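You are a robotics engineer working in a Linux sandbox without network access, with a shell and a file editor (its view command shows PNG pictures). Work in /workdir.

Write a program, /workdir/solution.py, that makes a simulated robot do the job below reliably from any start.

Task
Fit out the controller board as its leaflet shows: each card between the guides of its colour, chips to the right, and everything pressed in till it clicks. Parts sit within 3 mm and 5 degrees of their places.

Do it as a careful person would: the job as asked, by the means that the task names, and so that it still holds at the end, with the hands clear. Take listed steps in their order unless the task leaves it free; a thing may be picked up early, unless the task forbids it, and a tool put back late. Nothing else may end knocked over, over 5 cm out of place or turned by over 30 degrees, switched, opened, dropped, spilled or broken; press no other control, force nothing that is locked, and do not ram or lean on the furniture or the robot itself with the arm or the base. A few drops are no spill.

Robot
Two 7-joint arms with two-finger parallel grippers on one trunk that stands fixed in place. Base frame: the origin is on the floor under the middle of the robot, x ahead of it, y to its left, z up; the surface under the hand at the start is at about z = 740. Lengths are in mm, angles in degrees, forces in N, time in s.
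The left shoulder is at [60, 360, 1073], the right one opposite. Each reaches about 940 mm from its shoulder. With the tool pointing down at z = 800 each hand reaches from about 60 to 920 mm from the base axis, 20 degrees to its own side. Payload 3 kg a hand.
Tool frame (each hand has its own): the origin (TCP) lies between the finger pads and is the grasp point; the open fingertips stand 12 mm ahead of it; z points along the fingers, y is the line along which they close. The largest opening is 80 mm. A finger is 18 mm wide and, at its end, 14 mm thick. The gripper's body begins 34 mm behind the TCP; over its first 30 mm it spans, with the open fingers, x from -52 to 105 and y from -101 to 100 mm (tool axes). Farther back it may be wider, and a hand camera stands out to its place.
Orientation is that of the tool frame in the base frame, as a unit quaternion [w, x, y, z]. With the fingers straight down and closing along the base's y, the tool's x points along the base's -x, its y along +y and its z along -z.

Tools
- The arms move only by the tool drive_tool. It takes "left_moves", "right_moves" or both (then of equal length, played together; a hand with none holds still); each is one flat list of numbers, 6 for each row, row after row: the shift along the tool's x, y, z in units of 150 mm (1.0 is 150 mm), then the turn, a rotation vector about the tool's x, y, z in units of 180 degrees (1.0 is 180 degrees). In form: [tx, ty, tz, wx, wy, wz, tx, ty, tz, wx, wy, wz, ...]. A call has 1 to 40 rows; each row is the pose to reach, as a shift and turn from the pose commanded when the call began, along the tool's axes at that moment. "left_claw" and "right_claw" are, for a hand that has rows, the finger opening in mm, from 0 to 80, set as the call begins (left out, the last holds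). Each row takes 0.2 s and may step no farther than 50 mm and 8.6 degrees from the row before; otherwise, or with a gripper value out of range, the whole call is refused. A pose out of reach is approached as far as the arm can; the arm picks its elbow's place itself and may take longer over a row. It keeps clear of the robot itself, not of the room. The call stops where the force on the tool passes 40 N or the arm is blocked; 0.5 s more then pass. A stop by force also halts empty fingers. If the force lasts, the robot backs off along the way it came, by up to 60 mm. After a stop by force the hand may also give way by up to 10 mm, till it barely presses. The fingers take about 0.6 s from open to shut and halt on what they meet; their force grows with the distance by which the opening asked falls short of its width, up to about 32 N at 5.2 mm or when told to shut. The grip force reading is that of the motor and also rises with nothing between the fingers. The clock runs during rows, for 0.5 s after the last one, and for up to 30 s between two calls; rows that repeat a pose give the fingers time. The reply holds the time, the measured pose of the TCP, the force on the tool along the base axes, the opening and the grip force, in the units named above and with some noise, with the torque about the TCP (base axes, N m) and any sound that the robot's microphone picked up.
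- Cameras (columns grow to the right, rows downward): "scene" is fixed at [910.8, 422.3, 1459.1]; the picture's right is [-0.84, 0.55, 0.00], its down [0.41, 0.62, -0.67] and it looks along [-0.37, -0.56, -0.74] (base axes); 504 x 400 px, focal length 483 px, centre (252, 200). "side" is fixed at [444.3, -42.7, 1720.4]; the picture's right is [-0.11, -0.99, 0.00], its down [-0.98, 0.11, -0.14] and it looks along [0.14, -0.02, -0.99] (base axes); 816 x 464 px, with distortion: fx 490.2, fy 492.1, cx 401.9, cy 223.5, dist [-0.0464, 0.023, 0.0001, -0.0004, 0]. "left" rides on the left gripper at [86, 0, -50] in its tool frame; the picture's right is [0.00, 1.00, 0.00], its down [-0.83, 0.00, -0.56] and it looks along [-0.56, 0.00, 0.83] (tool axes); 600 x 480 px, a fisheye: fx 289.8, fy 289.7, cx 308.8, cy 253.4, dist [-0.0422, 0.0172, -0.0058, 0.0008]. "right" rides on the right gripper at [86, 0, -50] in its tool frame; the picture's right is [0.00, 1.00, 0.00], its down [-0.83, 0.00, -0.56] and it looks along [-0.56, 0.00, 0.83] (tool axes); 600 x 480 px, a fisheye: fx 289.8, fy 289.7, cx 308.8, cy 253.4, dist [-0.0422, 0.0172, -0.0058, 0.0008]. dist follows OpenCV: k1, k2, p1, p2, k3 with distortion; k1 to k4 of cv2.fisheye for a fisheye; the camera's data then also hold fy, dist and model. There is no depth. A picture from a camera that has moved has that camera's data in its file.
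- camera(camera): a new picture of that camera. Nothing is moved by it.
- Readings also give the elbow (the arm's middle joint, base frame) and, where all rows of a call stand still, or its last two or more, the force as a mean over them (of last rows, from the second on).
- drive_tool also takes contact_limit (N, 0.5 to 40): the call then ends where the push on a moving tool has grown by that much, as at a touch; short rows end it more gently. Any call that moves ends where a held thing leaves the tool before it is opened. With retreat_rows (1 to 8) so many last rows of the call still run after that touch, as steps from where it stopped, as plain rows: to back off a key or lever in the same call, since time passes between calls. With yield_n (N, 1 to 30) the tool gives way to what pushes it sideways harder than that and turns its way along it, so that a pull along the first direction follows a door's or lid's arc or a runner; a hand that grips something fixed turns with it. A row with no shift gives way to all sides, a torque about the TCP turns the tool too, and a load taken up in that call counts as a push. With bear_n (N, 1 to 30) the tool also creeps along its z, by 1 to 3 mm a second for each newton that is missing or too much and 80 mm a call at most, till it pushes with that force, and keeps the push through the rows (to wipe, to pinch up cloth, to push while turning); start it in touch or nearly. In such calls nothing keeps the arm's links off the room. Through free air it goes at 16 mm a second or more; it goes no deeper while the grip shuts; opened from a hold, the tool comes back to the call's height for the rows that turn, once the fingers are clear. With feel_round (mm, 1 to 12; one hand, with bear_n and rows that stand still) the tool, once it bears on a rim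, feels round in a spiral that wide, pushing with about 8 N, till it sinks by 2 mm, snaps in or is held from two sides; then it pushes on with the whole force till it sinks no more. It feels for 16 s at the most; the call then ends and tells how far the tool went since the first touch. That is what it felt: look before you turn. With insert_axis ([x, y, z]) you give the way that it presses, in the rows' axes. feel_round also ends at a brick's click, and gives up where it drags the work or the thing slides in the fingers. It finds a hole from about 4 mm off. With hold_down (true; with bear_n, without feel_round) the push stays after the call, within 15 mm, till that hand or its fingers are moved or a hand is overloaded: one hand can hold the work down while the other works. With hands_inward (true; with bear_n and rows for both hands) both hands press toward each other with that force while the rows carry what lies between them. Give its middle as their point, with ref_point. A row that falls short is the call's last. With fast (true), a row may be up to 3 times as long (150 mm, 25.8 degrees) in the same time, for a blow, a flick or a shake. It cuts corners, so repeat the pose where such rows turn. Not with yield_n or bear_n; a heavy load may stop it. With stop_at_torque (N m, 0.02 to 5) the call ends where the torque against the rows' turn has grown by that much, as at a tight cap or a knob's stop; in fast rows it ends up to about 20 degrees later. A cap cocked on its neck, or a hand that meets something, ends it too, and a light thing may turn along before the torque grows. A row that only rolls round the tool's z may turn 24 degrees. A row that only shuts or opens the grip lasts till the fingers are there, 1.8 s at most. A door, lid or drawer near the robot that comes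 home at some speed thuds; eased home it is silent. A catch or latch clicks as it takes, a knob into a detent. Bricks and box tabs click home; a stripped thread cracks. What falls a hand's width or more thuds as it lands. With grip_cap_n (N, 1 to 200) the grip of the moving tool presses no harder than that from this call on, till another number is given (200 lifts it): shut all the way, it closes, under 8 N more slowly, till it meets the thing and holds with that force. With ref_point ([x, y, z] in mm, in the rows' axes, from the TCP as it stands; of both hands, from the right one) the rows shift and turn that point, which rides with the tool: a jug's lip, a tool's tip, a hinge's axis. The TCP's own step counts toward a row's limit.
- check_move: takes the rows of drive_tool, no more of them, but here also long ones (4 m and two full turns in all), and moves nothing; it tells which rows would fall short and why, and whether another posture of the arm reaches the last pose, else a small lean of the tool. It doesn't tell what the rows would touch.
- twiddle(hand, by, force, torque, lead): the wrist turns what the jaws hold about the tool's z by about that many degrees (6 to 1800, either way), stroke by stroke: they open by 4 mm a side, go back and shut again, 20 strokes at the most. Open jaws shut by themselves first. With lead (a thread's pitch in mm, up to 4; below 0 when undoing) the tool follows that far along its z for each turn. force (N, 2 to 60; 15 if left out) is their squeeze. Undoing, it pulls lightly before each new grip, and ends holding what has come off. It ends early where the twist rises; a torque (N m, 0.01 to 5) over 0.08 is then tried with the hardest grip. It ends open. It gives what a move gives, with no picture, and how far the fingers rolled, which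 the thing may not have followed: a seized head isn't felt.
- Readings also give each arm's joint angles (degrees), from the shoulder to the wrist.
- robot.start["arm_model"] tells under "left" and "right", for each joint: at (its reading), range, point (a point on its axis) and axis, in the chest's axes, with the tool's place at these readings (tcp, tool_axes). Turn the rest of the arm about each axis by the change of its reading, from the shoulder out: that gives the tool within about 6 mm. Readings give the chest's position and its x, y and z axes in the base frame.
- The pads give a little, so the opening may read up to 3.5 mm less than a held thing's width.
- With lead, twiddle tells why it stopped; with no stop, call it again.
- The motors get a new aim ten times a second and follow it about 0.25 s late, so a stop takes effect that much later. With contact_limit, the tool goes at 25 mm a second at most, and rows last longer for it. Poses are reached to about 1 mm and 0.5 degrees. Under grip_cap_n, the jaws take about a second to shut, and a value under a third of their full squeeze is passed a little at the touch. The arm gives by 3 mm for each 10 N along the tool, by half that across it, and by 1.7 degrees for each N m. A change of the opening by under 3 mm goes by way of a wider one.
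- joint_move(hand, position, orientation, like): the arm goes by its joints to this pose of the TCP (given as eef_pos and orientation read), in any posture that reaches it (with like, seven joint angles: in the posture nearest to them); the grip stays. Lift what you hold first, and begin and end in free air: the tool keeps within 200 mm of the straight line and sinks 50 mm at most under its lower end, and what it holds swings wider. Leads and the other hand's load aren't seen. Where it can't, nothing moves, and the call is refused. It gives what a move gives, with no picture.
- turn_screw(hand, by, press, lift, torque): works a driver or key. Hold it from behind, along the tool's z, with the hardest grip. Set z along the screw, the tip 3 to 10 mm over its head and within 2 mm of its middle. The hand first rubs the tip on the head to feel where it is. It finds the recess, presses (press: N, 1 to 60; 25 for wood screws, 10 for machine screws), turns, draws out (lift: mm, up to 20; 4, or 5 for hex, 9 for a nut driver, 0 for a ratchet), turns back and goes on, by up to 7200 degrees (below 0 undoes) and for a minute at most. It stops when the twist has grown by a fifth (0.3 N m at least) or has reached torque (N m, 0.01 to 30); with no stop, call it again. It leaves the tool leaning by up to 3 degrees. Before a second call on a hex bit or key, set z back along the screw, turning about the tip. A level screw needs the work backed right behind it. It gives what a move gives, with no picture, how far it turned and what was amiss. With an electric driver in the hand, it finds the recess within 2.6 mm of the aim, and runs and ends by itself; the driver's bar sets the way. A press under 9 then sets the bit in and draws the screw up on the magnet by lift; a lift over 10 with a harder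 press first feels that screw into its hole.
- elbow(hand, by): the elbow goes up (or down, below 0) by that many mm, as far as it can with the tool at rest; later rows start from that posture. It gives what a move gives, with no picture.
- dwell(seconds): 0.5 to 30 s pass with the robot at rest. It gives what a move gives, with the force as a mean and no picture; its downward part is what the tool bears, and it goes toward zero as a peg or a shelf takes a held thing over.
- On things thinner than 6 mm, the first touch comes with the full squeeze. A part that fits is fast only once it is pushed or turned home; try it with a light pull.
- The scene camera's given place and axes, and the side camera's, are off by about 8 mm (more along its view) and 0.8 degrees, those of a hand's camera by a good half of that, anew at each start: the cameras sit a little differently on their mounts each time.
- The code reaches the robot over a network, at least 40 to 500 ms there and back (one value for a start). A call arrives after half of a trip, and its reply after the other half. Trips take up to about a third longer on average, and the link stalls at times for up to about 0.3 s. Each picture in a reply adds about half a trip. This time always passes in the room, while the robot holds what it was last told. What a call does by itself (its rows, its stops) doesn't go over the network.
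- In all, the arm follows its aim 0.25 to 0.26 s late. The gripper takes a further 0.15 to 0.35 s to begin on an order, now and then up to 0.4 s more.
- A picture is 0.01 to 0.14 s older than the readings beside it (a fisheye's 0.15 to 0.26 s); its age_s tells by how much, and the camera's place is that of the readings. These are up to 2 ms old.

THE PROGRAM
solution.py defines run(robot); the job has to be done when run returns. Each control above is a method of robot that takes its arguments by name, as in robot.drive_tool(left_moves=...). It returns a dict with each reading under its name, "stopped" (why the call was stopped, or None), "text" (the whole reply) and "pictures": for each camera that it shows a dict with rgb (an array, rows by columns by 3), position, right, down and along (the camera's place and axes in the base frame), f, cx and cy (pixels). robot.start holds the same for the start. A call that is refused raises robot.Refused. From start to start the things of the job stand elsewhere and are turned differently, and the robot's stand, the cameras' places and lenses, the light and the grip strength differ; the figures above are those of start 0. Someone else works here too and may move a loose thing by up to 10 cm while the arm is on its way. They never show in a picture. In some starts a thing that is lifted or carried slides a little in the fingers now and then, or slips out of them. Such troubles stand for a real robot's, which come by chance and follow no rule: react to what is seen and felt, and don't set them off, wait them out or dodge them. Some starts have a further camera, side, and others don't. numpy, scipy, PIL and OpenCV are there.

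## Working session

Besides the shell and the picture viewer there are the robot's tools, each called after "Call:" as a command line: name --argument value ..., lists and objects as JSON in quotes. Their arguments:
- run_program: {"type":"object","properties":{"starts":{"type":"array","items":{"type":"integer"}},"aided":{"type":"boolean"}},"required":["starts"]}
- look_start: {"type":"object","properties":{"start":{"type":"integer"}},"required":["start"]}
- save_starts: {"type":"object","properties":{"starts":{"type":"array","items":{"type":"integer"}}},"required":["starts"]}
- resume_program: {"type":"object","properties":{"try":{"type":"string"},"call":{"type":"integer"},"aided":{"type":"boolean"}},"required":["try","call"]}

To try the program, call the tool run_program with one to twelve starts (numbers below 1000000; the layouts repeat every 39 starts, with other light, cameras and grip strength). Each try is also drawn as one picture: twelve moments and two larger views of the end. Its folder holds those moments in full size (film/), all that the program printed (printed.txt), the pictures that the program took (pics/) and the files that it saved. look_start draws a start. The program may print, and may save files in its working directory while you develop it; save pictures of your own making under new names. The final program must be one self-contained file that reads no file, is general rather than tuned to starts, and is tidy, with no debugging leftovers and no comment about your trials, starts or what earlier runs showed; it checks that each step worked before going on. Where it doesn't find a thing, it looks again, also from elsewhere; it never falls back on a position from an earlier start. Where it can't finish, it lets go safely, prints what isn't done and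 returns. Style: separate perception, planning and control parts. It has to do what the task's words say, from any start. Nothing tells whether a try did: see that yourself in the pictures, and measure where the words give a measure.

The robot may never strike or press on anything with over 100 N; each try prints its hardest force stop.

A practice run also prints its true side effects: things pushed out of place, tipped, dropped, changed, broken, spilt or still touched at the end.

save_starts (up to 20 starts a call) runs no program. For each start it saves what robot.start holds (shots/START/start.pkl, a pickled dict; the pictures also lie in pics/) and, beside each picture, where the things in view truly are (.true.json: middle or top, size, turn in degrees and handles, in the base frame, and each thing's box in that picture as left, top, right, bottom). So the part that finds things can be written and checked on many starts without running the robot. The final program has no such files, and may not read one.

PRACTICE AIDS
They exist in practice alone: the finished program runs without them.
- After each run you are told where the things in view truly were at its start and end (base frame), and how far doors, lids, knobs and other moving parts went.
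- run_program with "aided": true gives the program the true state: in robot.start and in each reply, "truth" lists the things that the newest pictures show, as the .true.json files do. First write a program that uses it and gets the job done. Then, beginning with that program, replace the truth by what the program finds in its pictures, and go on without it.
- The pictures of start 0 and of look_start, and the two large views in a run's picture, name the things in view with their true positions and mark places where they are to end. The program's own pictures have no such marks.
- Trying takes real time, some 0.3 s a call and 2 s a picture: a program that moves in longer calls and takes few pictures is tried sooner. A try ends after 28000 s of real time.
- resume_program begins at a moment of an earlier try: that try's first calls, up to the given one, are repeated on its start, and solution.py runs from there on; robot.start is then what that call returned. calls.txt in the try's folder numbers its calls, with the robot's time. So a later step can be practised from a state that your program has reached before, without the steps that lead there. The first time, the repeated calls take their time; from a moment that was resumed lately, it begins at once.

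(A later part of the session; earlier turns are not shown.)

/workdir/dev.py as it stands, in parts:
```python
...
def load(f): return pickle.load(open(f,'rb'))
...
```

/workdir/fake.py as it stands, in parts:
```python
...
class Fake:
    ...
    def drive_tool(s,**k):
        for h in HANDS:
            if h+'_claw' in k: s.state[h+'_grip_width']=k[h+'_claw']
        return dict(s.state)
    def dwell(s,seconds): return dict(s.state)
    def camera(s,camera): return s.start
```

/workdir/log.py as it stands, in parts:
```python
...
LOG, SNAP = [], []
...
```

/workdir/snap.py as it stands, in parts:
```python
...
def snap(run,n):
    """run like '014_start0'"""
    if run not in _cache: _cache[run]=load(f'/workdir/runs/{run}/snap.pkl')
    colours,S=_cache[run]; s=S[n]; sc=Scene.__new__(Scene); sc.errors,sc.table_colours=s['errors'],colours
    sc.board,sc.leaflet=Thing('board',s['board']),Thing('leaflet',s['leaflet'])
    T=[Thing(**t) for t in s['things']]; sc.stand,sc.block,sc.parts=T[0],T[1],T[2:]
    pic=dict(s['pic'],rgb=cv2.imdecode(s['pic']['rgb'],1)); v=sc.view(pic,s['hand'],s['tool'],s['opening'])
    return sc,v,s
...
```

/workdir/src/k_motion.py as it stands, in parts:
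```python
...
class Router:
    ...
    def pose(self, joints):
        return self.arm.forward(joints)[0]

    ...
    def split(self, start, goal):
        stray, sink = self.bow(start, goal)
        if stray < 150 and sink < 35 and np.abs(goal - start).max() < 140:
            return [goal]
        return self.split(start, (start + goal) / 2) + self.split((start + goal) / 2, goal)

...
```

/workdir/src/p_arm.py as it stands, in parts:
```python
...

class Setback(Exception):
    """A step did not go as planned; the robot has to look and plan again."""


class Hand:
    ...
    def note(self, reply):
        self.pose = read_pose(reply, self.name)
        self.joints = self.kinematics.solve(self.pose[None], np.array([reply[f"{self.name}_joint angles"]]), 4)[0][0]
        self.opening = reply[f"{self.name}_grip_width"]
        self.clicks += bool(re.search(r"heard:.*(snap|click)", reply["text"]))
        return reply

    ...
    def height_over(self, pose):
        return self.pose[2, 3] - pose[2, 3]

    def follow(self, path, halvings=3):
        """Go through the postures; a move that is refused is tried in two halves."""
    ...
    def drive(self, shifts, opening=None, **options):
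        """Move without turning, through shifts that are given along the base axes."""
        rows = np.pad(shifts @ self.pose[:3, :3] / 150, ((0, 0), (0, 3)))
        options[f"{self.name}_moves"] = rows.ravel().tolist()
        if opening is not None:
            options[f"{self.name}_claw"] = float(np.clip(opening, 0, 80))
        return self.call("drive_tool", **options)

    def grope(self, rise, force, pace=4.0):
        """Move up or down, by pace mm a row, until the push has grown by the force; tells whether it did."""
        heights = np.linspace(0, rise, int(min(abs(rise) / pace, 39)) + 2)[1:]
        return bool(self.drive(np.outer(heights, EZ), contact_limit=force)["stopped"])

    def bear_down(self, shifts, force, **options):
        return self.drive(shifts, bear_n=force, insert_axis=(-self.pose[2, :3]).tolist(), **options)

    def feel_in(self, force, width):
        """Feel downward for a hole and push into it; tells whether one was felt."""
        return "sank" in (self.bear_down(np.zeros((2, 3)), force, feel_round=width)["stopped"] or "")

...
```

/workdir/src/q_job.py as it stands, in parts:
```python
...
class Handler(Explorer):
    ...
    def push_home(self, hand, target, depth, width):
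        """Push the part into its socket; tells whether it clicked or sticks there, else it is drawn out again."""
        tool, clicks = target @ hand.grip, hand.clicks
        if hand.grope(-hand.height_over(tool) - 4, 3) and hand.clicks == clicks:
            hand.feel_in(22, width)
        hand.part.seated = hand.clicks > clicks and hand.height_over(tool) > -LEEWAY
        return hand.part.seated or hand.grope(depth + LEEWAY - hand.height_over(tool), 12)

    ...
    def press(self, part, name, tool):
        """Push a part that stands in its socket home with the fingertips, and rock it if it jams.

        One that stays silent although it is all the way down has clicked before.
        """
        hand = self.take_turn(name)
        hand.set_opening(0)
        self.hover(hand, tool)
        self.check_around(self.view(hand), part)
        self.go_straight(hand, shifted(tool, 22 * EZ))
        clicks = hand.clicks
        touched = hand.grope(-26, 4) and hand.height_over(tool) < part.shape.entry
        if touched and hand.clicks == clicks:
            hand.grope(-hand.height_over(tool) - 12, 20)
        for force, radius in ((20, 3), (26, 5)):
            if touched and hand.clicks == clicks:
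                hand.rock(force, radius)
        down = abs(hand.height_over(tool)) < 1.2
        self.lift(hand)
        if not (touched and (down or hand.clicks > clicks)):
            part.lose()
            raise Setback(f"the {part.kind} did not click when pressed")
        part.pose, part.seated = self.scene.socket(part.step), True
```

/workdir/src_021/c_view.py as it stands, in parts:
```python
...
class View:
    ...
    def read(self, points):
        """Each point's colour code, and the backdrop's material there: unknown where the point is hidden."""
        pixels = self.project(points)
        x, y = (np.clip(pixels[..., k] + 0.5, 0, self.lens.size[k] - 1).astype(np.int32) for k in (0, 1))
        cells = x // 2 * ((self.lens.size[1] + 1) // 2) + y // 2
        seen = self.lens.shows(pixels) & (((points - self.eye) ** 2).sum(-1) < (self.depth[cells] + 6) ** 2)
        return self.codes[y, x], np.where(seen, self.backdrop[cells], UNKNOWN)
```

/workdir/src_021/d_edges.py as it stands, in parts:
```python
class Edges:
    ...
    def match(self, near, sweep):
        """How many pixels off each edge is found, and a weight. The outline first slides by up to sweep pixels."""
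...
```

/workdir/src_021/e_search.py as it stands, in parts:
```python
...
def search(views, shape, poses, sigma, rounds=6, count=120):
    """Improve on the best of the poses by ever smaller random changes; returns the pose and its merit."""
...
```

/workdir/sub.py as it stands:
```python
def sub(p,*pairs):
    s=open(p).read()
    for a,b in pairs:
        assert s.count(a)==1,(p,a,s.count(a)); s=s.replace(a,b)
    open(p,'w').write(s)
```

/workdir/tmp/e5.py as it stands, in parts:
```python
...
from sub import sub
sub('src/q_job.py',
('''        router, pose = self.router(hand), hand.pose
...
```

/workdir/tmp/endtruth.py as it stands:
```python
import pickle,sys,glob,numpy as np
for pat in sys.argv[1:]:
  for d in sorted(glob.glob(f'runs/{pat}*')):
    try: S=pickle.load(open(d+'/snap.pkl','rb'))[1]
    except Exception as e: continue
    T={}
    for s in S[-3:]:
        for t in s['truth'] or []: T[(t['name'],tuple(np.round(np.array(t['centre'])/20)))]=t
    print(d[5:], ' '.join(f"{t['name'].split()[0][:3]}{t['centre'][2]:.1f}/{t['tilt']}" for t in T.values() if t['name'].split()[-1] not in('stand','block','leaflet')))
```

```bash
cd /workdir && for r in 022_start528 023_start567 022_start531 022_start540 023_start554; do echo == $r; tac runs/$r/log.txt | awk '{print} /^PICK.*green plug/{exit}' | tac | cut -c1-190; done; echo; grep -n -A14 'PICK.*fuse' runs/023_start568/log.txt | grep -E 'PICK|PLACE|feel|grope3' | cut -c1-190
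```

```text
== 022_start528
PICK #397 green plug [882.5,-399.6,759.5] right w14 open28 tilt25 cost8.7
    #398 746s r drive [665.5,-207.1,862.7] F[-0.2,-0.8,-0.5] w28.6 
    v57 track green plug [0.1,0.8,0.] [0.,0.,-1.2] g0.74
    #403 754s r grope4 [875.6,-399.8,771.2] F[0.4,0.5,-0.1] w28.6 
    #404 755s r drive [875.5,-399.8,771.6] F[1.1,0.,1.3] w13.2 
    #405 758s r grope2.5 [875.,-399.9,799.5] F[-0.2,-0.2,-0.1] w13.3 
  PLACE #407 home tool[665.,-157.6,786.6] tilt25 rel23
    v58 TRUE [-1.,-0.3,0.2] tilt 0 vs 0
    #412 768s r grope3 [665.,-157.2,794.5] F[-0.7,-0.1,-0.5] w13.3 the force on the tool changed by as much as was as
    #413 777s r feel22/3 [664.3,-159.7,786.9] F[1.8,0.6,-1.3] w13.3 first touch: [-0.7, -2.5, -5.4] it sank and bears again, or is held from two sides
    #414 779s r grope12 [663.5,-160.7,808.4] F[0.3,-0.3,0.2] w13.3 
    #416 782s r grope3 [665.5,-157.2,795.1] F[0.3,-0.3,-0.3] w13.3 the force on the tool changed by as much as was as
    #417 788s r feel22/4 [665.2,-159.,786.9] F[0.8,-0.5,1.6] w13.3 first touch: [0.0, -1.1, -6.7] heard: snap it sank and bears again, or is held from two sides
    #418 789s r drive [665.1,-158.9,786.7] F[-0.7,-0.5,0.7] w23.3 
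HEIGHTS v59 [-0.1,-0.5,-0.,-0.4,-0.1,0.,0.,0.4,0.7,-0.5,-0.1,-0.5,0.8]
== 023_start567
PICK #649 green plug [881.9,-397.9,759.5] right w14 open28 tilt30 cost9.8
    #650 1215s r drive [663.9,-207.8,862.4] F[0.1,0.,0.9] w28.6 
    v105 track green plug [0.5,-1.,-0.] [-0.,-0.,1.4] g0.55
    #656 1227s r grope4 [876.9,-400.4,773.2] F[0.6,-0.8,-1.1] w28.6 
    #657 1229s r drive [877.,-400.3,773.6] F[-0.4,-0.3,0.4] w13.2 
    #658 1231s r grope2.5 [876.5,-399.1,801.7] F[-0.4,0.1,-0.3] w13.2 
  PLACE #660 home tool[665.1,-155.9,788.6] tilt30 rel23
    v106 TRUE [0.6,-0.4,0.8] tilt 1 vs 0
    #667 1249s r grope3 [665.1,-156.4,797.6] F[-0.7,-0.7,-0.2] w13.2 the force on the tool changed by as much as was as
    #668 1262s r feel22/3 [665.3,-157.9,789.2] F[-1.4,-0.3,2.3] w13.2 first touch: [0.1, -1.5, -5.8] heard: snap it sank and bears again, or is held from two sides
    #669 1264s r drive [665.5,-158.1,788.] F[-0.9,0.4,-0.4] w23.4 
HEIGHTS v107 [-0.2,-1.2,0.1,-0.8,-0.2,-0.5,-0.,0.2,-0.1,-0.2,0.1,-0.1,1.3]
== 022_start531
PICK #372 green plug [754.3,-339.5,759.5] right w33 open47 tilt5 cost5.4
    #373 690s r drive [665.,-210.6,864.6] F[-0.1,0.1,0.3] w47.3 
    v48 track green plug [0.4,0.5,0.] [0.,0.,0.3] g0.58
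    #378 697s r grope4 [754.5,-341.,767.5] F[-1.,-0.2,0.6] w47.3 
    #379 699s r drive [754.4,-340.8,767.1] F[0.3,0.1,-0.8] w32.6 
    #380 701s r grope2.5 [754.1,-340.,793.3] F[0.5,0.,-0.6] w32.6 
  PLACE #382 home tool[663.3,-150.4,782.1] tilt5 rel42
    v49 TRUE [0.2,0.5,-0.3] tilt 0 vs 0
    #387 712s r grope3 [662.9,-150.,788.9] F[0.7,0.6,-3.8] w32.6 the force on the tool changed by as much as was as
    #388 719s r feel22/3 [661.9,-149.8,782.5] F[-0.7,0.1,-0.8] w32.5 first touch: [-1.3, 0.0, -5.2] heard: snap it sank and bears again, or is held from two sides
    #389 721s r drive [661.9,-149.8,782.5] F[0.1,-0.5,0.3] w42.6 
HEIGHTS v50 [0.1,-0.3,0.,-0.3,0.,-0.5,-0.4,0.5,0.3,-0.4,-0.5,-0.7,-0.6]
== 022_start540
PICK #355 green plug [567.4,-327.1,759.5] right w14 open28 tilt5 cost5.4
    #356 687s r drive [663.7,-157.,863.] F[-0.4,0.1,-0.3] w28.2 
    v49 track green plug [0.2,-0.3,-0.] [0.,0.,-0.6] g0.65
    #361 695s r grope4 [570.2,-327.2,767.8] F[1.2,0.6,0.7] w28.2 
    #362 696s r drive [570.4,-327.7,768.3] F[-0.7,0.3,0.1] w13.2 
    #363 699s r grope2.5 [569.2,-327.6,796.3] F[-0.4,0.1,-0.4] w13.2 
  PLACE #365 home tool[665.2,-102.,783.3] tilt5 rel23
    v50 TRUE [0.7,0.3,-0.3] tilt 1 vs 0
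    #370 710s r grope3 [664.9,-101.4,789.3] F[-0.1,0.4,-3.1] w13.2 the force on the tool changed by as much as was as
    #371 720s r feel22/3 [664.9,-102.9,783.4] F[-1.2,0.2,0.3] w13.2 first touch: [-0.2, -1.4, -4.9] heard: snap it sank and bears again, or is held from two sides
    #372 721s r drive [665.,-102.9,783.4] F[-0.2,-1.1,0.5] w23.1 
HEIGHTS v51 [-0.,-0.3,0.1,-0.3,-0.1,-0.3,-0.6,0.3,0.1,0.,-0.,-0.6,0.2]
== 023_start554
PICK #553 green plug [459.3,-154.8,759.5] right w14 open28 tilt15 cost5.4
    #554 863s r drive [714.1,-158.1,862.5] F[0.5,0.2,-0.2] w28.0 
    v93 track green plug [0.1,0.1,-0.] [-0.,-0.,0.6] g0.46
    #559 870s r grope4 [459.9,-153.,770.1] F[-0.3,-0.2,-0.2] w28.0 
    #560 871s r drive [459.9,-153.,770.1] F[0.3,-0.4,0.1] w13.4 
    #561 873s r grope2.5 [460.2,-154.1,799.2] F[-0.3,0.,-0.5] w13.4 
  PLACE #564 home tool[714.2,-101.9,785.1] tilt15 rel23
    v94 TRUE [-0.9,0.1,4.3] tilt 1 vs 0
    #569 884s r grope3 [714.9,-101.2,795.6] F[1.3,1.1,-3.5] w13.3 the force on the tool changed by as much as was as
    #570 891s r feel22/3 [714.2,-102.2,789.9] F[-1.,-0.2,0.6] w13.3 first touch: [-0.7, -1.0, -4.8] heard: snap it sank and bears again, or is held from two sides
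    #571 892s r drive [714.2,-102.2,789.9] F[-1.2,0.1,0.2] w23.1 
HEIGHTS v95 [-0.5,-0.8,-0.4,-0.6,-0.4,-0.3,0.1,0.4,0.3,0.2,0.2,-0.3,0.4]

218:PICK #481 fuse [699.9,-271.5,744.5] right w29 open43 tilt0 cost25.4
224-  PLACE #491 table tool[510.5,59.6,752.9] tilt0 rel43
228:PICK #500 fuse [510.1,60.,744.5] right w29 open43 tilt30 cost19.5
234-  PLACE #510 slot tool[675.8,-191.7,770.8] tilt60 rel43
242:PICK #522 fuse [675.8,-180.1,765.] left w9 open23 tilt40 cost8.6
248-  PLACE #535 home tool[808.,-57.,788.5] tilt40 rel18
250-    #540 879s l grope3 [807.9,-57.4,794.4] F[1.4,-0.5,-3.] w8.6 the force on the tool changed by as much as was as
251-    #541 887s l feel22/3 [806.5,-57.7,788.2] F[0.9,-0.7,-1.9] w8.6 first touch: [-1.7, -0.1, -5.8] heard: snap it sank and bears again, or is held from two sides
253:PICK #544 fuse [725.5,-143.3,745.8] right ROUGH open41 tilt12 cost8.0
260-    #560 925s r grope3 [520.,-90.2,762.5] F[-0.2,0.2,-0.5] w28.1 the force on the tool changed by as much as was as
263:PICK #576 fuse [519.7,-87.9,744.5] right w29 open43 tilt50 cost20.9
269-  PLACE #587 loosely tool[814.4,-114.4,792.7] tilt40 rel32
275-    #596 977s r feel3/3 [814.2,-115.5,791.1] F[0.9,-0.2,1.2] w28.2 first touch: [-0.3, 0.9, -2.8] it sank and bears again, or is held from two sides
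```

```bash
cd /workdir && cat > solution.py <<'EOF'
import numpy as np, re
from scipy.spatial.transform import Rotation
def run(robot):
    def show(r, tag):
        print(tag, r['t'], r['right_eef_pos'], r['right_wrist_force'], r['right_torque'], re.findall(r'heard:[^\n]*', r['text']), r['stopped'])
        c = robot.camera(camera='right')
        print('   ', [t for t in c['truth'] if 'green loop' in t['name']])
        return r
    r = show(robot.dwell(seconds=0.5), 'start')
    w, x, y, z = r['right_orientation']; R = Rotation.from_quat([x, y, z, w]).as_matrix()
    def rows(P): return np.hstack([np.array(P, float) @ R / 150, np.zeros((len(P), 3))]).ravel().tolist()
    for k in range(3):
        r = show(robot.drive_tool(right_moves=rows([[0, 0.5, 0], [0, 1, 0], [0, 1, 0], [0, 1, 0]]), bear_n=12, insert_axis=(-R[2]).tolist()), 'shift')
    r = show(robot.drive_tool(right_moves=rows([[0, 0, 0]] * 3), right_claw=25), 'open')
    r = show(robot.drive_tool(right_moves=rows([[0, 0, 20], [0, 0, 40]])), 'up')
EOF
```

```text
(no output)
```

Call:
resume_program --try "022_start528" --call 417 --aided true

```text
start 528: the program ran to its end; ended at 800 s after 12 calls; force stops 0; side effects: none; picture: runs/028_start528/film.png
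truly, at the start (base frame, mm): white circuit card middle [554.0, 36.0, 787.0], turned -90.0 degrees; red circuit card middle [554.0, -37.0, 787.0], turned -90.0 degrees; yellow circuit card middle [553.0, 107.0, 787.0], turned -90.0 degrees; green circuit card middle [554.0, -1.0, 787.0], turned -90.0 degrees; blue circuit card middle [554.0, 71.0, 787.0], turned -90.0 degrees; relay middle [632.0, -346.0, 762.0], turned 169.0 degrees; blade fuse middle [567.0, -106.0, 744.0], turned -158.0 degrees; relay middle [746.0, -383.0, 762.0], turned -123.0 degrees; blade fuse middle [616.0, -98.0, 745.0], turned 23.0 degrees; green loop plug middle [883.0, -398.0, 759.0], turned 9.0 degrees; orange loop plug middle [534.0, -341.0, 759.0], turned 167.0 degrees; capacitor middle [707.0, -483.0, 763.0], turned -170.0 degrees; memory cell middle [474.0, -150.0, 757.0], turned 115.0 degrees; card stand middle [554.0, 38.0, 753.0], turned -90.0 degrees; stop button middle [665.0, 420.0, 752.0], turned -90.0 degrees; parts block middle [575.0, -218.0, 747.0], turned -90.0 degrees
truly, at the end (base frame, mm): white circuit card middle [738.0, 35.0, 797.0], turned -90.0 degrees; red circuit card middle [738.0, -3.0, 797.0], turned -90.0 degrees; yellow circuit card middle [738.0, -39.0, 797.0], turned -90.0 degrees; green circuit card middle [738.0, -75.0, 797.0], turned -90.0 degrees; blue circuit card middle [738.0, -111.0, 797.0], turned -90.0 degrees; relay middle [763.0, -205.0, 777.0], turned 90.0 degrees; blade fuse middle [714.0, -205.0, 770.0], turned 90.0 degrees; relay middle [763.0, -158.0, 777.0], turned 90.0 degrees; blade fuse middle [714.0, -158.0, 770.0], turned -90.0 degrees; green loop plug middle [665.0, -151.0, 775.0], turned 90.0 degrees; orange loop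 plug middle [665.0, -208.0, 774.0], turned -90.0 degrees; capacitor middle [760.0, -252.0, 776.0], turned 92.0 degrees; memory cell middle [695.0, -253.0, 770.0], turned -6.0 degrees; parts block middle [575.0, -219.0, 747.0], turned -90.0 degrees; card stand middle [554.0, 38.0, 753.0], turned -90.0 degrees; controller leaflet middle [927.0, -126.0, 873.0], turned -87.0 degrees
start 789.1 [665.1, -159.2, 787.0] [-0.3, 0.0, 0.2] [-0.12, -0.05, -0.03] [] None
    [{'name': 'green loop plug', 'centre': [665.0, -151.0, 775.0], 'size': [33.0, 14.0, 38.0], 'yaw': 90.0, 'tilt': 5, 'foot_top_z': [755.0, 795.0]}]
shift 791.1 [665.2, -159.2, 787.0] [-5.4, -4.5, 11.7] [-0.06, 0.17, 0.04] [] None
    [{'name': 'green loop plug', 'centre': [665.0, -151.0, 775.0], 'size': [33.0, 14.0, 38.0], 'yaw': 90.0, 'tilt': 5, 'foot_top_z': [755.0, 795.0]}]
shift 793.1 [665.2, -159.2, 787.0] [-4.8, -2.6, 10.5] [-0.13, 0.15, 0.04] [] None
    [{'name': 'green loop plug', 'centre': [665.0, -151.0, 775.0], 'size': [33.0, 14.0, 38.0], 'yaw': 90.0, 'tilt': 5, 'foot_top_z': [755.0, 795.0]}]
shift 795.1 [665.2, -159.1, 787.0] [-6.5, -6.0, 11.9] [-0.14, 0.14, 0.11] [] None
    [{'name': 'green loop plug', 'centre': [665.0, -151.0, 775.0], 'size': [33.0, 14.0, 38.0], 'yaw': 90.0, 'tilt': 4, 'foot_top_z': [755.0, 795.0]}]
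open 797.8 [665.1, -159.1, 786.9] [0.1, 0.2, -0.7] [-0.01, 0.04, -0.02] [] None
    [{'name': 'green loop plug', 'centre': [665.0, -151.0, 775.0], 'size': [33.0, 14.0, 38.0], 'yaw': 90.0, 'tilt': 4, 'foot_top_z': [755.0, 795.0]}]
up 799.4 [664.8, -156.0, 819.7] [0.4, -0.7, 0.1] [0.02, -0.04, -0.02] [] None
    [{'name': 'green loop plug', 'centre': [665.0, -151.0, 775.0], 'size': [33.0, 14.0, 38.0], 'yaw': 90.0, 'tilt': 4, 'foot_top_z': [755.0, 795.0]}]
```

```bash
cd /workdir && cat > tmp/homes.py <<'EOF'
import pickle,sys,glob,re,numpy as np
rows=[]
for pat in sys.argv[1:]:
  for d in sorted(glob.glob(f'runs/{pat}*')):
    try: S=pickle.load(open(d+'/snap.pkl','rb'))[1]
    except Exception as e: continue
    T=[t for s in S[-3:] for t in s['truth'] or []]
    L=open(d+'/log.txt').read().split('\n'); kind=None; cur=None
    for l in L:
        if l.startswith('PICK'): kind=re.match(r'PICK #\d+ (.*?) \[',l).group(1); w=l.split()[-4]; cur=None
        if l.startswith('PRESS'): cur=None
        m=re.search(r'PLACE #\d+ (\w+) tool(\S+) tilt(\d+)',l)
        if m: cur=dict(kind=kind,tool=np.array(eval(m.group(2))),tt=int(m.group(3)),touch=None,true=None,n=0,w=w) if m.group(1)=='home' else None
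        if not cur: continue
        m=re.search(r'TRUE (\S+)',l)
        if m: cur['true']=eval(m.group(1))
        m=re.search(r'grope3 (\S+) F(\S+)',l)
        if m: cur['touch']=np.array(eval(m.group(1)))-cur['tool']; cur['n']+=1
        m=re.search(r's [lr] \S+ (\S+) F.*snap',l)
        if m:
            p=np.array(eval(m.group(1))); off=p-cur['tool']
            C=[t for t in T if np.hypot(*(np.array(t['centre'][:2])-p[:2]))<(45 if 'card' in kind else 22) and t['name'].split()[-1][:3]==kind.split()[-1][:3] and ('card' not in kind or kind.split()[0] in t['name'])]
            if C: rows.append((kind,d[5:],cur['w'],cur['tt'],cur['n'],cur['touch'],off,cur['true'],C[0]['tilt']))
            cur=None
import collections
by=collections.defaultdict(list)
for r in rows: by['card' if 'card' in r[0] else r[0]].append(r)
for k,R in by.items():
    h=np.array([r[5][2] for r in R]); t=np.array([r[-1] for r in R]); o=np.array([np.hypot(*r[6][:2]) for r in R]); 
    print(k,len(R),'tilts',np.bincount(t),'offset mean %.1f max %.1f'%(o.mean(),o.max()),'touch heights',np.sort(h).round(1).tolist() if k!='card' else np.percentile(h,[0,10,50,90,100]).round(1))
for r in rows:
    if r[-1]>=2: print(r[0],r[1],r[2],r[3],r[4],r[5].round(1),r[6].round(1),r[7],r[8])
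EOF
python tmp/homes.py 018 021 022 023
```

```text
card 191 tilts [191] offset mean 0.8 max 1.8 touch heights [-0.4  0.   4.5 43.1 53.1]
relay 57 tilts [28 25  3  1] offset mean 0.9 max 2.7 touch heights [7.3, 7.7, 7.9, 8.0, 8.4, 8.4, 8.4, 8.7, 8.7, 8.7, 8.8, 8.9, 8.9, 8.9, 8.9, 9.0, 9.0, 9.0, 9.1, 9.1, 9.1, 9.1, 9.1, 9.1, 9.1, 9.1, 9.2, 9.2, 9.2, 9.2, 9.3, 9.3, 9.3, 9.4, 9.4, 9.4, 9.4, 9.4, 9.4, 9.4, 9.4, 9.4, 9.4, 9.5, 9.5, 9.7, 9.8, 9.9, 9.9, 9.9, 10.0, 10.0, 10.0, 10.1, 10.1, 10.2, 10.6]
memory cell 35 tilts [35] offset mean 0.9 max 5.4 touch heights [-0.4, -0.2, -0.1, -0.1, 0.0, 0.1, 0.2, 0.2, 0.2, 0.4, 3.9, 8.4, 8.9, 8.9, 9.0, 9.0, 9.0, 9.0, 9.1, 9.2, 9.2, 9.2, 9.3, 9.5, 9.6, 9.7, 9.7, 9.8, 9.8, 9.8, 10.2, 10.6, 11.7, 12.4, 20.5]
capacitor 34 tilts [24  4  5  1] offset mean 1.2 max 3.0 touch heights [6.7, 6.7, 6.8, 6.9, 7.1, 7.1, 7.1, 7.1, 7.2, 7.3, 8.1, 8.3, 8.5, 8.9, 8.9, 9.0, 9.1, 9.1, 9.2, 9.4, 9.7, 9.8, 9.8, 9.9, 9.9, 9.9, 9.9, 10.0, 10.0, 10.2, 10.2, 10.2, 10.3, 10.8]
fuse 54 tilts [19 33  1  1] offset mean 0.8 max 1.9 touch heights [5.8, 5.9, 5.9, 6.1, 6.2, 6.3, 6.6, 6.8, 7.0, 7.3, 7.4, 7.6, 7.6, 7.9, 8.1, 8.5, 8.5, 8.6, 8.8, 8.8, 8.8, 8.8, 8.8, 8.8, 8.9, 8.9, 8.9, 8.9, 8.9, 8.9, 9.0, 9.0, 9.0, 9.0, 9.0, 9.1, 9.1, 9.1, 9.3, 9.3, 9.3, 9.4, 9.4, 9.5, 9.7, 9.7, 9.8, 9.8, 9.8, 9.9, 11.0, 11.0, 11.9, 13.8]
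orange plug 33 tilts [21 12] offset mean 0.8 max 2.0 touch heights [6.3, 6.5, 6.5, 6.5, 6.8, 7.6, 7.7, 7.7, 7.7, 8.0, 8.2, 8.2, 8.5, 8.6, 8.8, 8.8, 8.9, 8.9, 9.0, 9.0, 9.1, 9.2, 9.3, 9.3, 9.3, 9.4, 9.5, 9.5, 9.6, 9.6, 9.7, 10.2, 11.2]
green plug 33 tilts [18  8  3  2  2] offset mean 0.8 max 2.1 touch heights [5.5, 5.7, 5.9, 6.0, 6.1, 6.4, 6.6, 6.6, 6.8, 7.0, 8.0, 8.3, 8.4, 8.4, 8.4, 8.5, 8.6, 8.6, 8.8, 8.8, 8.9, 8.9, 8.9, 9.0, 9.0, 9.0, 9.1, 9.3, 9.3, 9.3, 9.4, 9.7, 10.5]
green plug 018_start471 w14 15 1 [ 0.2 -0.3  8.4] [ 1.7 -1.3  0.2] [0.8, 0.2, 0.2] 3
capacitor 018_start474 w30 0 1 [1.1 1.2 6.7] [ 0.3  1.4 -0.3] [0.7, 0.0, 0.2] 2
fuse 018_start477 w9 45 1 [ 0.2 -0.4  6.8] [-1.   0.2  0. ] [0.2, 0.1, -0.2] 2
green plug 018_start477 w14 15 1 [ 0.1 -0.1  6.6] [-0.8 -0.1 -0.3] [0.0, -0.0, -0.0] 2
relay 018_start482 w28 0 1 [-0.1 -0.2  8.7] [-1.  -2.   0.3] [-0.3, -0.4, -0.0] 3
relay 018_start484 w28 0 1 [ 1.  -0.4 10. ] [-0.1 -2.7  0.1] [0.6, 0.0, -0.4] 2
capacitor 018_start484 w30 5 1 [0.3 0.3 7.1] [0.9 1.9 0.3] [1.6, -0.0, 0.3] 3
relay 021_start511 w28 5 1 [-0.3 -0.2  8.4] [ 0.6  0.4 -0.2] [-0.4, -0.5, -0.1] 2
capacitor 021_start526 w30 5 1 [-0.1 -0.2  8.9] [0.  0.5 0.2] [1.0, -0.5, -0.3] 2
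green plug 022_start528 w14 25 2 [0.5 0.4 8.5] [ 0.2 -1.4  0.3] [-1.0, -0.3, 0.2] 4
green plug 022_start531 w33 5 1 [-0.4  0.4  6.8] [-1.4  0.6  0.4] [0.2, 0.5, -0.3] 3
capacitor 022_start533 w30 5 1 [1.1 0.  7.1] [ 0.3 -1.1  0.1] [0.4, 0.1, -0.5] 2
relay 022_start539 w28 0 1 [-0.3  0.   9.2] [1.1 1.5 0.3] [0.8, 0.2, 0.2] 2
capacitor 022_start539 w30 0 1 [ 0.1 -0.1 10. ] [ 2.5  1.7 -0.1] [1.3, -0.3, 0.3] 2
green plug 022_start540 w14 5 1 [-0.3  0.6  6. ] [-0.3 -0.9  0.1] [0.7, 0.3, -0.3] 2
green plug 023_start554 w14 15 1 [ 0.7  0.7 10.5] [ 0.  -0.3  4.8] [-0.9, 0.1, 4.3] 2
capacitor 023_start563 w30 20 1 [0.8 0.1 8.5] [0.2 0.7 0.1] [0.3, -0.3, -0.2] 2
green plug 023_start567 w14 30 1 [ 0.  -0.5  9. ] [ 0.2 -2.   0.6] [0.6, -0.4, 0.8] 4
fuse 023_start568 w9 40 1 [-0.1 -0.4  5.9] [-1.5 -0.7 -0.3] [0.6, 0.2, -0.5] 3
```

```bash
cd /workdir && cp -r src src_028 && python - <<'EOF'
from sub import sub
sub('src/p_arm.py',
('''        self.opening = reply[f"{self.name}_grip_width"]
''','''        self.opening, self.force = reply[f"{self.name}_grip_width"], np.array(reply[f"{self.name}_wrist_force"])
'''),
('''    def bear_down(self''','''    def push(self, force):
        """Push down step by step till it clicks or bears the force, and ease off.

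        The arm gives sideways under load, which would cock a part, so each step steers against that.
        """
        clicks, place = self.clicks, self.pose[:2, 3]
        for _ in range(12):
            step = np.append(place - self.pose[:2, 3] + self.force[:2] / SIDE_STIFFNESS, -2.5)
            if self.drive(step[None])["stopped"] or self.clicks > clicks or self.force[2] > force:
                break
        self.follow([self.joints])

    def bear_down(self'''),
('''class Setback(Exception):''','''# About how many N push the hand aside by 1 mm.
SIDE_STIFFNESS = 4


class Setback(Exception):'''))
sub('src/q_job.py',
('''        if hand.grope(-hand.height_over(tool) - 4, 3) and hand.clicks == clicks:
            hand.feel_in(22, width)
''','''        touched = hand.grope(-hand.height_over(tool) - 4, 3)
        if touched and hand.clicks == clicks and hand.height_over(tool) < 14:
            hand.push(20)
        if touched and hand.clicks == clicks:
            hand.feel_in(22, width)
'''),
('''            hand.grope(-hand.height_over(tool) - 12, 20)
        for force''','''            hand.push(22)
        for force'''))
EOF
python build.py log.py
```

```text
(no output)
```

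Call:
run_program --starts '[528,568,531,539]' --aided true

```text
start 528: the program ran to its end; ended at 731 s after 429 calls; force stops 0; side effects: none; picture: runs/029_start528/film.png
truly, at the start (base frame, mm): white circuit card middle [554.0, 36.0, 787.0], turned -90.0 degrees; red circuit card middle [554.0, -37.0, 787.0], turned -90.0 degrees; yellow circuit card middle [553.0, 107.0, 787.0], turned -90.0 degrees; green circuit card middle [554.0, -1.0, 787.0], turned -90.0 degrees; blue circuit card middle [554.0, 71.0, 787.0], turned -90.0 degrees; relay middle [632.0, -346.0, 762.0], turned 169.0 degrees; blade fuse middle [567.0, -106.0, 744.0], turned -158.0 degrees; relay middle [746.0, -383.0, 762.0], turned -123.0 degrees; blade fuse middle [616.0, -98.0, 745.0], turned 23.0 degrees; green loop plug middle [883.0, -398.0, 759.0], turned 9.0 degrees; orange loop plug middle [534.0, -341.0, 759.0], turned 167.0 degrees; capacitor middle [707.0, -483.0, 763.0], turned -170.0 degrees; memory cell middle [474.0, -150.0, 757.0], turned 115.0 degrees; card stand middle [554.0, 38.0, 753.0], turned -90.0 degrees; stop button middle [665.0, 420.0, 752.0], turned -90.0 degrees; parts block middle [575.0, -218.0, 747.0], turned -90.0 degrees
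truly, at the end (base frame, mm): white circuit card middle [738.0, 35.0, 797.0], turned -90.0 degrees; red circuit card middle [738.0, -3.0, 797.0], turned -90.0 degrees; yellow circuit card middle [738.0, -39.0, 797.0], turned -90.0 degrees; green circuit card middle [738.0, -75.0, 797.0], turned -90.0 degrees; blue circuit card middle [738.0, -111.0, 797.0], turned -90.0 degrees; relay middle [763.0, -205.0, 777.0], turned 90.0 degrees; blade fuse middle [714.0, -205.0, 771.0], turned 90.0 degrees; relay middle [763.0, -159.0, 778.0], turned 90.0 degrees; blade fuse middle [714.0, -158.0, 771.0], turned -90.0 degrees; green loop plug middle [665.0, -150.0, 775.0], turned 90.0 degrees; orange loop plug middle [665.0, -208.0, 775.0], turned -90.0 degrees; capacitor middle [760.0, -253.0, 777.0], turned -132.0 degrees; memory cell middle [695.0, -253.0, 770.0], turned 9.0 degrees; force sensor middle [585.0, 425.0, 752.0], turned -90.0 degrees; parts block middle [575.0, -218.0, 747.0], turned -90.0 degrees; stop button middle [665.0, 420.0, 752.0], turned -90.0 degrees
All parts have clicked home.
cpu 117 sim 731 calls 429

start 568: the program ran to its end; ended at 837 s after 552 calls; force stops 0; side effects: none; picture: runs/029_start568/film.png
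truly, at the start (base frame, mm): white circuit card middle [675.0, 124.0, 787.0], turned -88.0 degrees; red circuit card middle [678.0, 50.0, 787.0], turned -88.0 degrees; yellow circuit card middle [673.0, 194.0, 787.0], turned -88.0 degrees; green circuit card middle [677.0, 86.0, 787.0], turned -88.0 degrees; blue circuit card middle [674.0, 158.0, 787.0], turned -88.0 degrees; relay middle [703.0, -391.0, 762.0], turned 40.0 degrees; blade fuse middle [694.0, -272.0, 744.0], turned -25.0 degrees; relay middle [549.0, 60.0, 762.0], turned -139.0 degrees; blade fuse middle [721.0, -141.0, 746.0], turned 180.0 degrees; green loop plug middle [744.0, -214.0, 759.0], turned 158.0 degrees; orange loop plug middle [907.0, -245.0, 759.0], turned 11.0 degrees; capacitor middle [808.0, -348.0, 763.0], turned 94.0 degrees; memory cell middle [698.0, -6.0, 757.0], turned -56.0 degrees; card stand middle [675.0, 126.0, 753.0], turned -88.0 degrees; parts block middle [675.0, -118.0, 747.0], turned -90.0 degrees
truly, at the end (base frame, mm): white circuit card middle [838.0, 135.0, 797.0], turned -90.0 degrees; red circuit card middle [838.0, 97.0, 797.0], turned -90.0 degrees; yellow circuit card middle [838.0, 61.0, 797.0], turned -90.0 degrees; green circuit card middle [838.0, 25.0, 797.0], turned -90.0 degrees; blue circuit card middle [838.0, -11.0, 797.0], turned -90.0 degrees; relay middle [863.0, -105.0, 777.0], turned -90.0 degrees; blade fuse middle [814.0, -58.0, 770.0], turned 90.0 degrees; relay middle [863.0, -58.0, 777.0], turned -90.0 degrees; blade fuse middle [814.0, -105.0, 770.0], turned -90.0 degrees; green loop plug middle [765.0, -49.0, 775.0], turned 90.0 degrees; orange loop plug middle [765.0, -108.0, 774.0], turned -89.0 degrees; capacitor middle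 [860.0, -153.0, 776.0], turned 69.0 degrees; memory cell middle [795.0, -153.0, 770.0], turned -62.0 degrees; force sensor middle [685.0, 525.0, 752.0], turned -90.0 degrees
Trying again, as the right arm was stopped on its way.
All parts have clicked home.
cpu 123 sim 837 calls 551

start 531: the program ran to its end; ended at 745 s after 454 calls; force stops 0; side effects: none; picture: runs/029_start531/film.png
truly, at the start (base frame, mm): white circuit card middle [524.0, -16.0, 787.0], turned -76.0 degrees; red circuit card middle [541.0, -88.0, 787.0], turned -76.0 degrees; yellow circuit card middle [507.0, 52.0, 787.0], turned -76.0 degrees; green circuit card middle [532.0, -53.0, 787.0], turned -76.0 degrees; blue circuit card middle [516.0, 17.0, 787.0], turned -76.0 degrees; relay middle [705.0, -364.0, 762.0], turned 35.0 degrees; blade fuse middle [482.0, -215.0, 744.0], turned -6.0 degrees; relay middle [507.0, -426.0, 762.0], turned 135.0 degrees; blade fuse middle [652.0, -334.0, 744.0], turned 13.0 degrees; green loop plug middle [755.0, -339.0, 759.0], turned -23.0 degrees; orange loop plug middle [867.0, -351.0, 759.0], turned -113.0 degrees; capacitor middle [800.0, -460.0, 763.0], turned 111.0 degrees; memory cell middle [477.0, -314.0, 757.0], turned 97.0 degrees; card stand middle [523.0, -14.0, 753.0], turned -76.0 degrees; parts block middle [575.0, -219.0, 747.0], turned -90.0 degrees
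truly, at the end (base frame, mm): white circuit card middle [738.0, 34.0, 797.0], turned -90.0 degrees; red circuit card middle [738.0, -3.0, 797.0], turned -90.0 degrees; yellow circuit card middle [738.0, -39.0, 797.0], turned -90.0 degrees; green circuit card middle [738.0, -75.0, 797.0], turned -90.0 degrees; blue circuit card middle [738.0, -111.0, 797.0], turned -90.0 degrees; relay middle [763.0, -158.0, 777.0], turned -90.0 degrees; blade fuse middle [714.0, -158.0, 770.0], turned -90.0 degrees; relay middle [763.0, -205.0, 777.0], turned -90.0 degrees; blade fuse middle [714.0, -205.0, 770.0], turned -90.0 degrees; green loop plug middle [665.0, -150.0, 774.0], turned -90.0 degrees; orange loop plug middle [665.0, -208.0, 774.0], turned -90.0 degrees; capacitor middle [760.0, -252.0, 776.0], turned 103.0 degrees; memory cell middle [695.0, -253.0, 770.0], turned -23.0 degrees; force sensor middle [585.0, 425.0, 752.0], turned -90.0 degrees; parts block middle [575.0, -219.0, 747.0], turned -90.0 degrees; stop button middle [665.0, 420.0, 752.0], turned -90.0 degrees
All parts have clicked home.
cpu 130 sim 744 calls 454

start 539: the program ran to its end; ended at 771 s after 511 calls; force stops 0; side effects: none; picture: runs/029_start539/film.png
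truly, at the start (base frame, mm): white circuit card middle [629.0, 79.0, 787.0], turned -92.0 degrees; red circuit card middle [627.0, 6.0, 787.0], turned -92.0 degrees; yellow circuit card middle [631.0, 150.0, 787.0], turned -92.0 degrees; green circuit card middle [628.0, 42.0, 787.0], turned -92.0 degrees; blue circuit card middle [630.0, 114.0, 787.0], turned -92.0 degrees; relay middle [536.0, -110.0, 762.0], turned 13.0 degrees; blade fuse middle [738.0, -359.0, 744.0], turned -176.0 degrees; relay middle [564.0, -57.0, 762.0], turned -84.0 degrees; blade fuse middle [838.0, -353.0, 744.0], turned 87.0 degrees; green loop plug middle [473.0, -256.0, 759.0], turned 18.0 degrees; orange loop plug middle [886.0, -344.0, 759.0], turned 119.0 degrees; capacitor middle [648.0, -344.0, 763.0], turned 51.0 degrees; memory cell middle [579.0, -343.0, 757.0], turned 167.0 degrees; parts block middle [625.0, -218.0, 747.0], turned -90.0 degrees; card stand middle [629.0, 81.0, 753.0], turned -92.0 degrees
truly, at the end (base frame, mm): white circuit card middle [788.0, 35.0, 797.0], turned -90.0 degrees; red circuit card middle [788.0, -3.0, 797.0], turned -90.0 degrees; yellow circuit card middle [788.0, -39.0, 797.0], turned -90.0 degrees; green circuit card middle [788.0, -75.0, 797.0], turned -90.0 degrees; blue circuit card middle [788.0, -111.0, 797.0], turned -90.0 degrees; relay middle [813.0, -158.0, 777.0], turned -90.0 degrees; blade fuse middle [764.0, -158.0, 770.0], turned -90.0 degrees; relay middle [813.0, -205.0, 777.0], turned -90.0 degrees; blade fuse middle [764.0, -205.0, 771.0], turned -90.0 degrees; green loop plug middle [715.0, -150.0, 774.0], turned -90.0 degrees; orange loop plug middle [715.0, -208.0, 774.0], turned 90.0 degrees; capacitor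 middle [810.0, -253.0, 776.0], turned 103.0 degrees; memory cell middle [745.0, -253.0, 770.0], turned 111.0 degrees; force sensor middle [635.0, 425.0, 752.0], turned -90.0 degrees; parts block middle [625.0, -218.0, 747.0], turned -90.0 degrees; stop button middle [715.0, 420.0, 752.0], turned -90.0 degrees
Trying again, as the right arm was stopped on its way.
Trying again, as the fingers did not close on the capacitor as expected.
All parts have clicked home.
cpu 137 sim 771 calls 511
```

```bash
cd /workdir && python tmp/endtruth.py 029; cat > tmp/pushes.py <<'EOF'
import sys,glob,re,numpy as np
for pat in sys.argv[1:]:
  for d in sorted(glob.glob(f'runs/{pat}*')):
    print('==',d); cur=None; out=''
    for l in open(d+'/log.txt').read().split('\n'):
        if l.startswith('PICK'): kind=re.match(r'PICK #\d+ (.*?) \[',l).group(1); w=l.split()[-4]
        if l.startswith(('PICK','PRESS','  PLACE','HEIGHTS')):
            if out: print(out)
            out=''; cur=None
        m=re.search(r'PLACE #\d+ home tool(\S+) tilt(\d+)',l)
        if m and 'card' not in kind: cur=np.array(eval(m.group(1))); out=f'{kind[:6]} {w} t{m.group(2)}:'
        m=re.match(r'PRESS #\d+ (.*) \w+ (\S+) tilt(\d+)',l)
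        if m: cur=np.array(eval(m.group(2))); out=f'PRESS {m.group(1)} t{m.group(3)}:'
        if l.startswith('!!'): out+=' '+l
        if cur is None: continue
        m=re.search(r's [lr] (\S+) (\S+) F(\S+)',l)
        if m:
            p=np.array(eval(m.group(2)))-cur; F=eval(m.group(3))
            if p[2]>25: continue
            if m.group(1)=='drive': out+=f' {p[2]:.1f}/{F[2]:.0f}'
            else: out+=f' {m.group(1)}({p[0]:.1f},{p[1]:.1f},{p[2]:.1f})'
            if 'snap' in l: out+=f' SNAP({p[0]:.1f},{p[1]:.1f}|{F[0]:.0f},{F[1]:.0f})'
EOF
python tmp/pushes.py 029; grep -B4 -A2 'stopped on its way' runs/029*/log.txt | cut -c1-220
```

```text
029_start528 whi797.0/0 red797.0/0 yel797.0/0 gre797.0/0 blu797.0/0 rel777.0/2 bla771.0/0 rel778.0/3 bla771.0/0 gre775.0/1 ora775.0/1 cap777.0/1 mem770.0/0
029_start531 whi797.0/0 red797.0/0 yel797.0/0 gre797.0/0 blu797.0/0 rel777.0/1 bla770.0/0 rel777.0/0 bla770.0/0 gre774.0/1 ora774.0/1 cap776.0/2 mem770.0/0
029_start539 whi797.0/0 red797.0/0 yel797.0/0 gre797.0/0 blu797.0/0 rel777.0/1 bla770.0/0 rel777.0/1 bla771.0/0 gre774.0/1 ora774.0/1 cap776.0/1 mem770.0/0
029_start568 whi797.0/0 red797.0/0 yel797.0/0 gre797.0/0 blu797.0/0 rel777.0/0 bla770.0/0 rel777.0/0 bla770.0/1 gre775.0/1 ora774.0/2 cap776.0/0 mem770.0/0
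== runs/029_start528
relay w28 t5: grope3(-0.4,0.4,10.1) 9.2/2 7.9/4 7.1/6 5.8/9 5.0/12 3.9/14 0.8/13 SNAP(-0.4,0.2|3,-0) 0.7/-1
relay w28 t0: grope3(0.7,0.3,9.6) 8.1/3 7.1/4 6.1/6 5.2/10 4.4/12 1.9/12 0.3/13 SNAP(0.6,0.5|-2,-1) 0.2/0
memory w17 t5: grope3(0.4,0.6,0.1) SNAP(0.4,0.6|1,1) 0.1/-1
capaci w30 t5: grope3(1.1,-0.5,7.0) 7.1/4 6.3/7 5.0/8 4.4/10 1.1/11 SNAP(0.7,-0.3|2,-0) 0.9/0
fuse w9 t40: grope3(0.1,0.8,8.9) 7.9/3 6.7/3 5.3/7 4.2/10 1.2/10 SNAP(0.7,0.9|-1,-1) 1.0/-0
PRESS fuse t0: grope4(0.4,1.0,7.7) 6.1/4 6.1/6 5.1/10 4.3/13 1.0/9 SNAP(-0.3,0.8|-0,-1)
orange w14 t5: grope3(0.0,0.4,6.1) 7.1/3 5.8/6 5.3/8 4.3/11 1.1/10 SNAP(0.0,0.4|-0,0) 1.0/-1
green  w14 t25: grope3(0.4,0.1,6.8) 6.8/3 5.4/6 4.2/8 3.2/14 0.6/11 SNAP(0.2,0.1|-1,-0) 0.5/0
== runs/029_start531
relay w28 t0: grope3(0.5,-1.3,10.1) 10.1/3 9.8/8 9.8/12 9.8/13 9.8/18 9.8/22 feel22/3(0.1,-0.4,-0.1) SNAP(0.1,-0.4|-1,0) -0.2/-0
relay w28 t10: grope3(0.3,0.1,8.9) 8.9/4 7.4/5 5.7/8 4.9/11 4.0/14 0.3/13 SNAP(0.3,0.3|-3,-0) 0.2/-0
memory w17 t10: grope3(-0.2,0.1,0.1) SNAP(-0.2,0.1|2,-0) 0.1/0
capaci w30 t0: grope3(0.0,-0.9,9.9) 9.9/4 9.9/7 9.8/10 9.8/12 9.7/17 9.4/19 8.5/24 feel22/3(0.6,1.8,-0.7) SNAP(0.6,1.8|1,0) -0.8/-0
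fuse w9 t40: grope3(0.1,0.2,8.9) 8.8/4 6.3/4 5.3/7 4.0/12 0.8/9 SNAP(-0.4,0.4|0,0) 0.3/-0
fuse w9 t40: grope3(0.1,0.7,9.4) 8.4/1 6.7/4 5.7/6 4.3/10 3.4/10 -0.1/12 SNAP(0.2,0.5|-2,-0) -0.2/-0
orange w14 t20: grope3(0.1,0.8,8.9) 7.6/3 6.3/5 5.2/8 4.6/10 3.7/14 0.2/11 SNAP(-0.3,0.4|-0,3) 0.2/-0
green  w33 t5: grope3(-0.3,-0.8,9.1) 8.5/3 6.6/4 6.0/6 4.7/10 4.0/12 0.4/11 SNAP(-0.7,-0.3|0,3) 0.3/-0
== runs/029_start539
 !! #158 the right arm was stopped on its way
relay w28 t5: grope3(0.4,-0.3,7.7) 7.7/4 7.0/5 5.9/7 5.3/8 4.4/11 2.9/13 0.1/12 SNAP(0.8,-0.2|-1,-0) 0.1/0
relay w28 t0: grope3(0.2,-0.2,9.1) 8.3/1 7.0/5 5.9/6 5.0/10 4.5/12 2.2/11 0.4/12 SNAP(0.2,-0.2|-1,-2) 0.8/-1
memory w17 t5: grope3(-0.1,-0.3,10.0) 10.0/4 10.0/8 9.8/9 2.9/2 0.4/4 SNAP(0.5,1.2|2,5) 0.3/-0
 !! #282 the fingers did not close on the capacitor as expected
capaci w30 t0: grope3(0.5,0.2,8.8) 7.6/2 6.2/5 5.2/7 4.4/10 3.9/12 0.0/10 SNAP(0.6,0.1|2,-0) -0.2/-0
fuse w9 t45: grope3(0.4,-0.1,9.3) 9.1/3 6.6/4 5.1/7 4.6/9 1.9/10 0.1/11 SNAP(0.9,-0.4|0,-1) 0.0/0
fuse w9 t40: grope3(0.7,-0.3,8.0) 8.2/2 6.4/5 5.6/7 4.6/10 1.5/10 SNAP(0.2,-0.3|-0,0) 1.1/0
orange w21 t10: grope3(-0.1,-0.2,10.1) 9.4/2 7.7/5 6.5/8 5.9/11 5.1/14 1.5/10 SNAP(-0.4,-0.2|1,-0) 1.4/-1
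green  w14 t15: grope3(0.3,-0.4,9.0) 8.3/3 7.9/6 5.3/7 4.7/8 3.9/14 0.2/11 SNAP(0.8,0.1|-2,1) 0.2/1
== runs/029_start568
PRESS relay t25: grope4(0.2,0.5,6.3) 5.8/2 5.6/5 5.4/8 4.8/9 4.2/13 1.3/11 -0.2/12 SNAP(-0.1,0.5|1,0)
PRESS relay t25: grope4(0.7,0.0,6.5) 6.1/2 6.0/6 5.6/8 4.9/10 4.4/12 2.8/12 -0.1/12 SNAP(1.6,0.1|2,0)
memory w17 t5: grope3(0.3,0.4,9.5) 6.7/-0 4.0/0 1.8/0 0.9/2 SNAP(0.5,0.3|-2,-3) 1.1/-0
capaci w30 t20: grope3(0.4,0.1,6.2) 6.3/1 6.0/6 5.1/6 4.7/10 3.9/12 -0.1/10 SNAP(0.1,0.1|-0,1) -0.2/0
fuse w9 t50: grope3(0.1,-0.5,8.8) 8.7/3 6.1/4 5.3/8 4.8/8 3.8/12 0.3/10 SNAP(-0.6,-0.6|-1,-1) 0.3/-0
PRESS fuse t15: grope4(0.4,0.5,5.6) 5.4/3 5.3/6 4.5/9 3.4/10 0.5/11 SNAP(-0.1,0.6|-0,-1)
orange w21 t5: !! #457 the right arm was stopped on its way
 !! #484 the left arm refused a move: it found no way there; nothing moved !! halving [84.6,56.,-53.8,104.,-48.9,-11.3,-82.3] [23.,52.4,7.5,48.1,32.6,63.8,-73.7]
PRESS orange plug t0: grope4(0.2,0.5,5.5) 5.3/4 4.9/6 4.3/9 3.2/12 -0.2/9 SNAP(-0.5,-0.2|-1,-0)
green  w14 t15: grope3(-0.5,0.4,8.8) 8.7/4 8.3/8 7.9/10 4.4/8 4.2/11 1.0/10 SNAP(-0.5,-0.4|1,-2) 0.8/1
runs/029_start539/log.txt-    #154 251s r grope4 [564.,-57.,780.7] F[1.1,0.2,-0.1] w41.7 
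runs/029_start539/log.txt-    #155 253s r drive [564.,-56.9,780.6] F[0.,0.,2.2] w27.2 
runs/029_start539/log.txt-    #156 255s r grope2.5 [563.8,-57.2,807.1] F[-0.2,-0.1,-1.] w27.2 
runs/029_start539/log.txt-    #158 257s r joint [564.6,-56.2,883.3] F[-0.6,-0.5,0.9] w0.0 the held thing left the tool; the commanded pose i
runs/029_start539/log.txt:!! #158 the right arm was stopped on its way
runs/029_start539/log.txt-    #160 259s r drive [564.3,-56.2,882.9] F[0.4,-0.2,1.1] w0.0 
runs/029_start539/log.txt-SEEK v25-28 [('relay', '[490.1,21.3,754.] up-0.00')] lost []
--
runs/029_start568/log.txt-    #453 697s r drive [518.7,-81.7,765.4] F[0.1,0.,-0.7] w20.7 
runs/029_start568/log.txt-    #454 699s r grope2.5 [518.5,-81.6,794.2] F[0.6,0.,0.5] w20.7 
runs/029_start568/log.txt-  PLACE #456 home tool[763.5,-107.1,780.4] tilt5 rel35
runs/029_start568/log.txt-    #457 704s r joint [649.2,-80.3,879.2] F[-0.8,0.3,0.] w0.0 heard: thud the held thing left the tool; the commanded pose i
runs/029_start568/log.txt:!! #457 the right arm was stopped on its way
runs/029_start568/log.txt-    #459 706s r drive [649.3,-80.3,879.2] F[-0.4,0.2,0.4] w0.0 
runs/029_start568/log.txt-SEEK v56-59 [('orange plug', '[609.,-141.1,750.5] up-0.00')] lost []
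```

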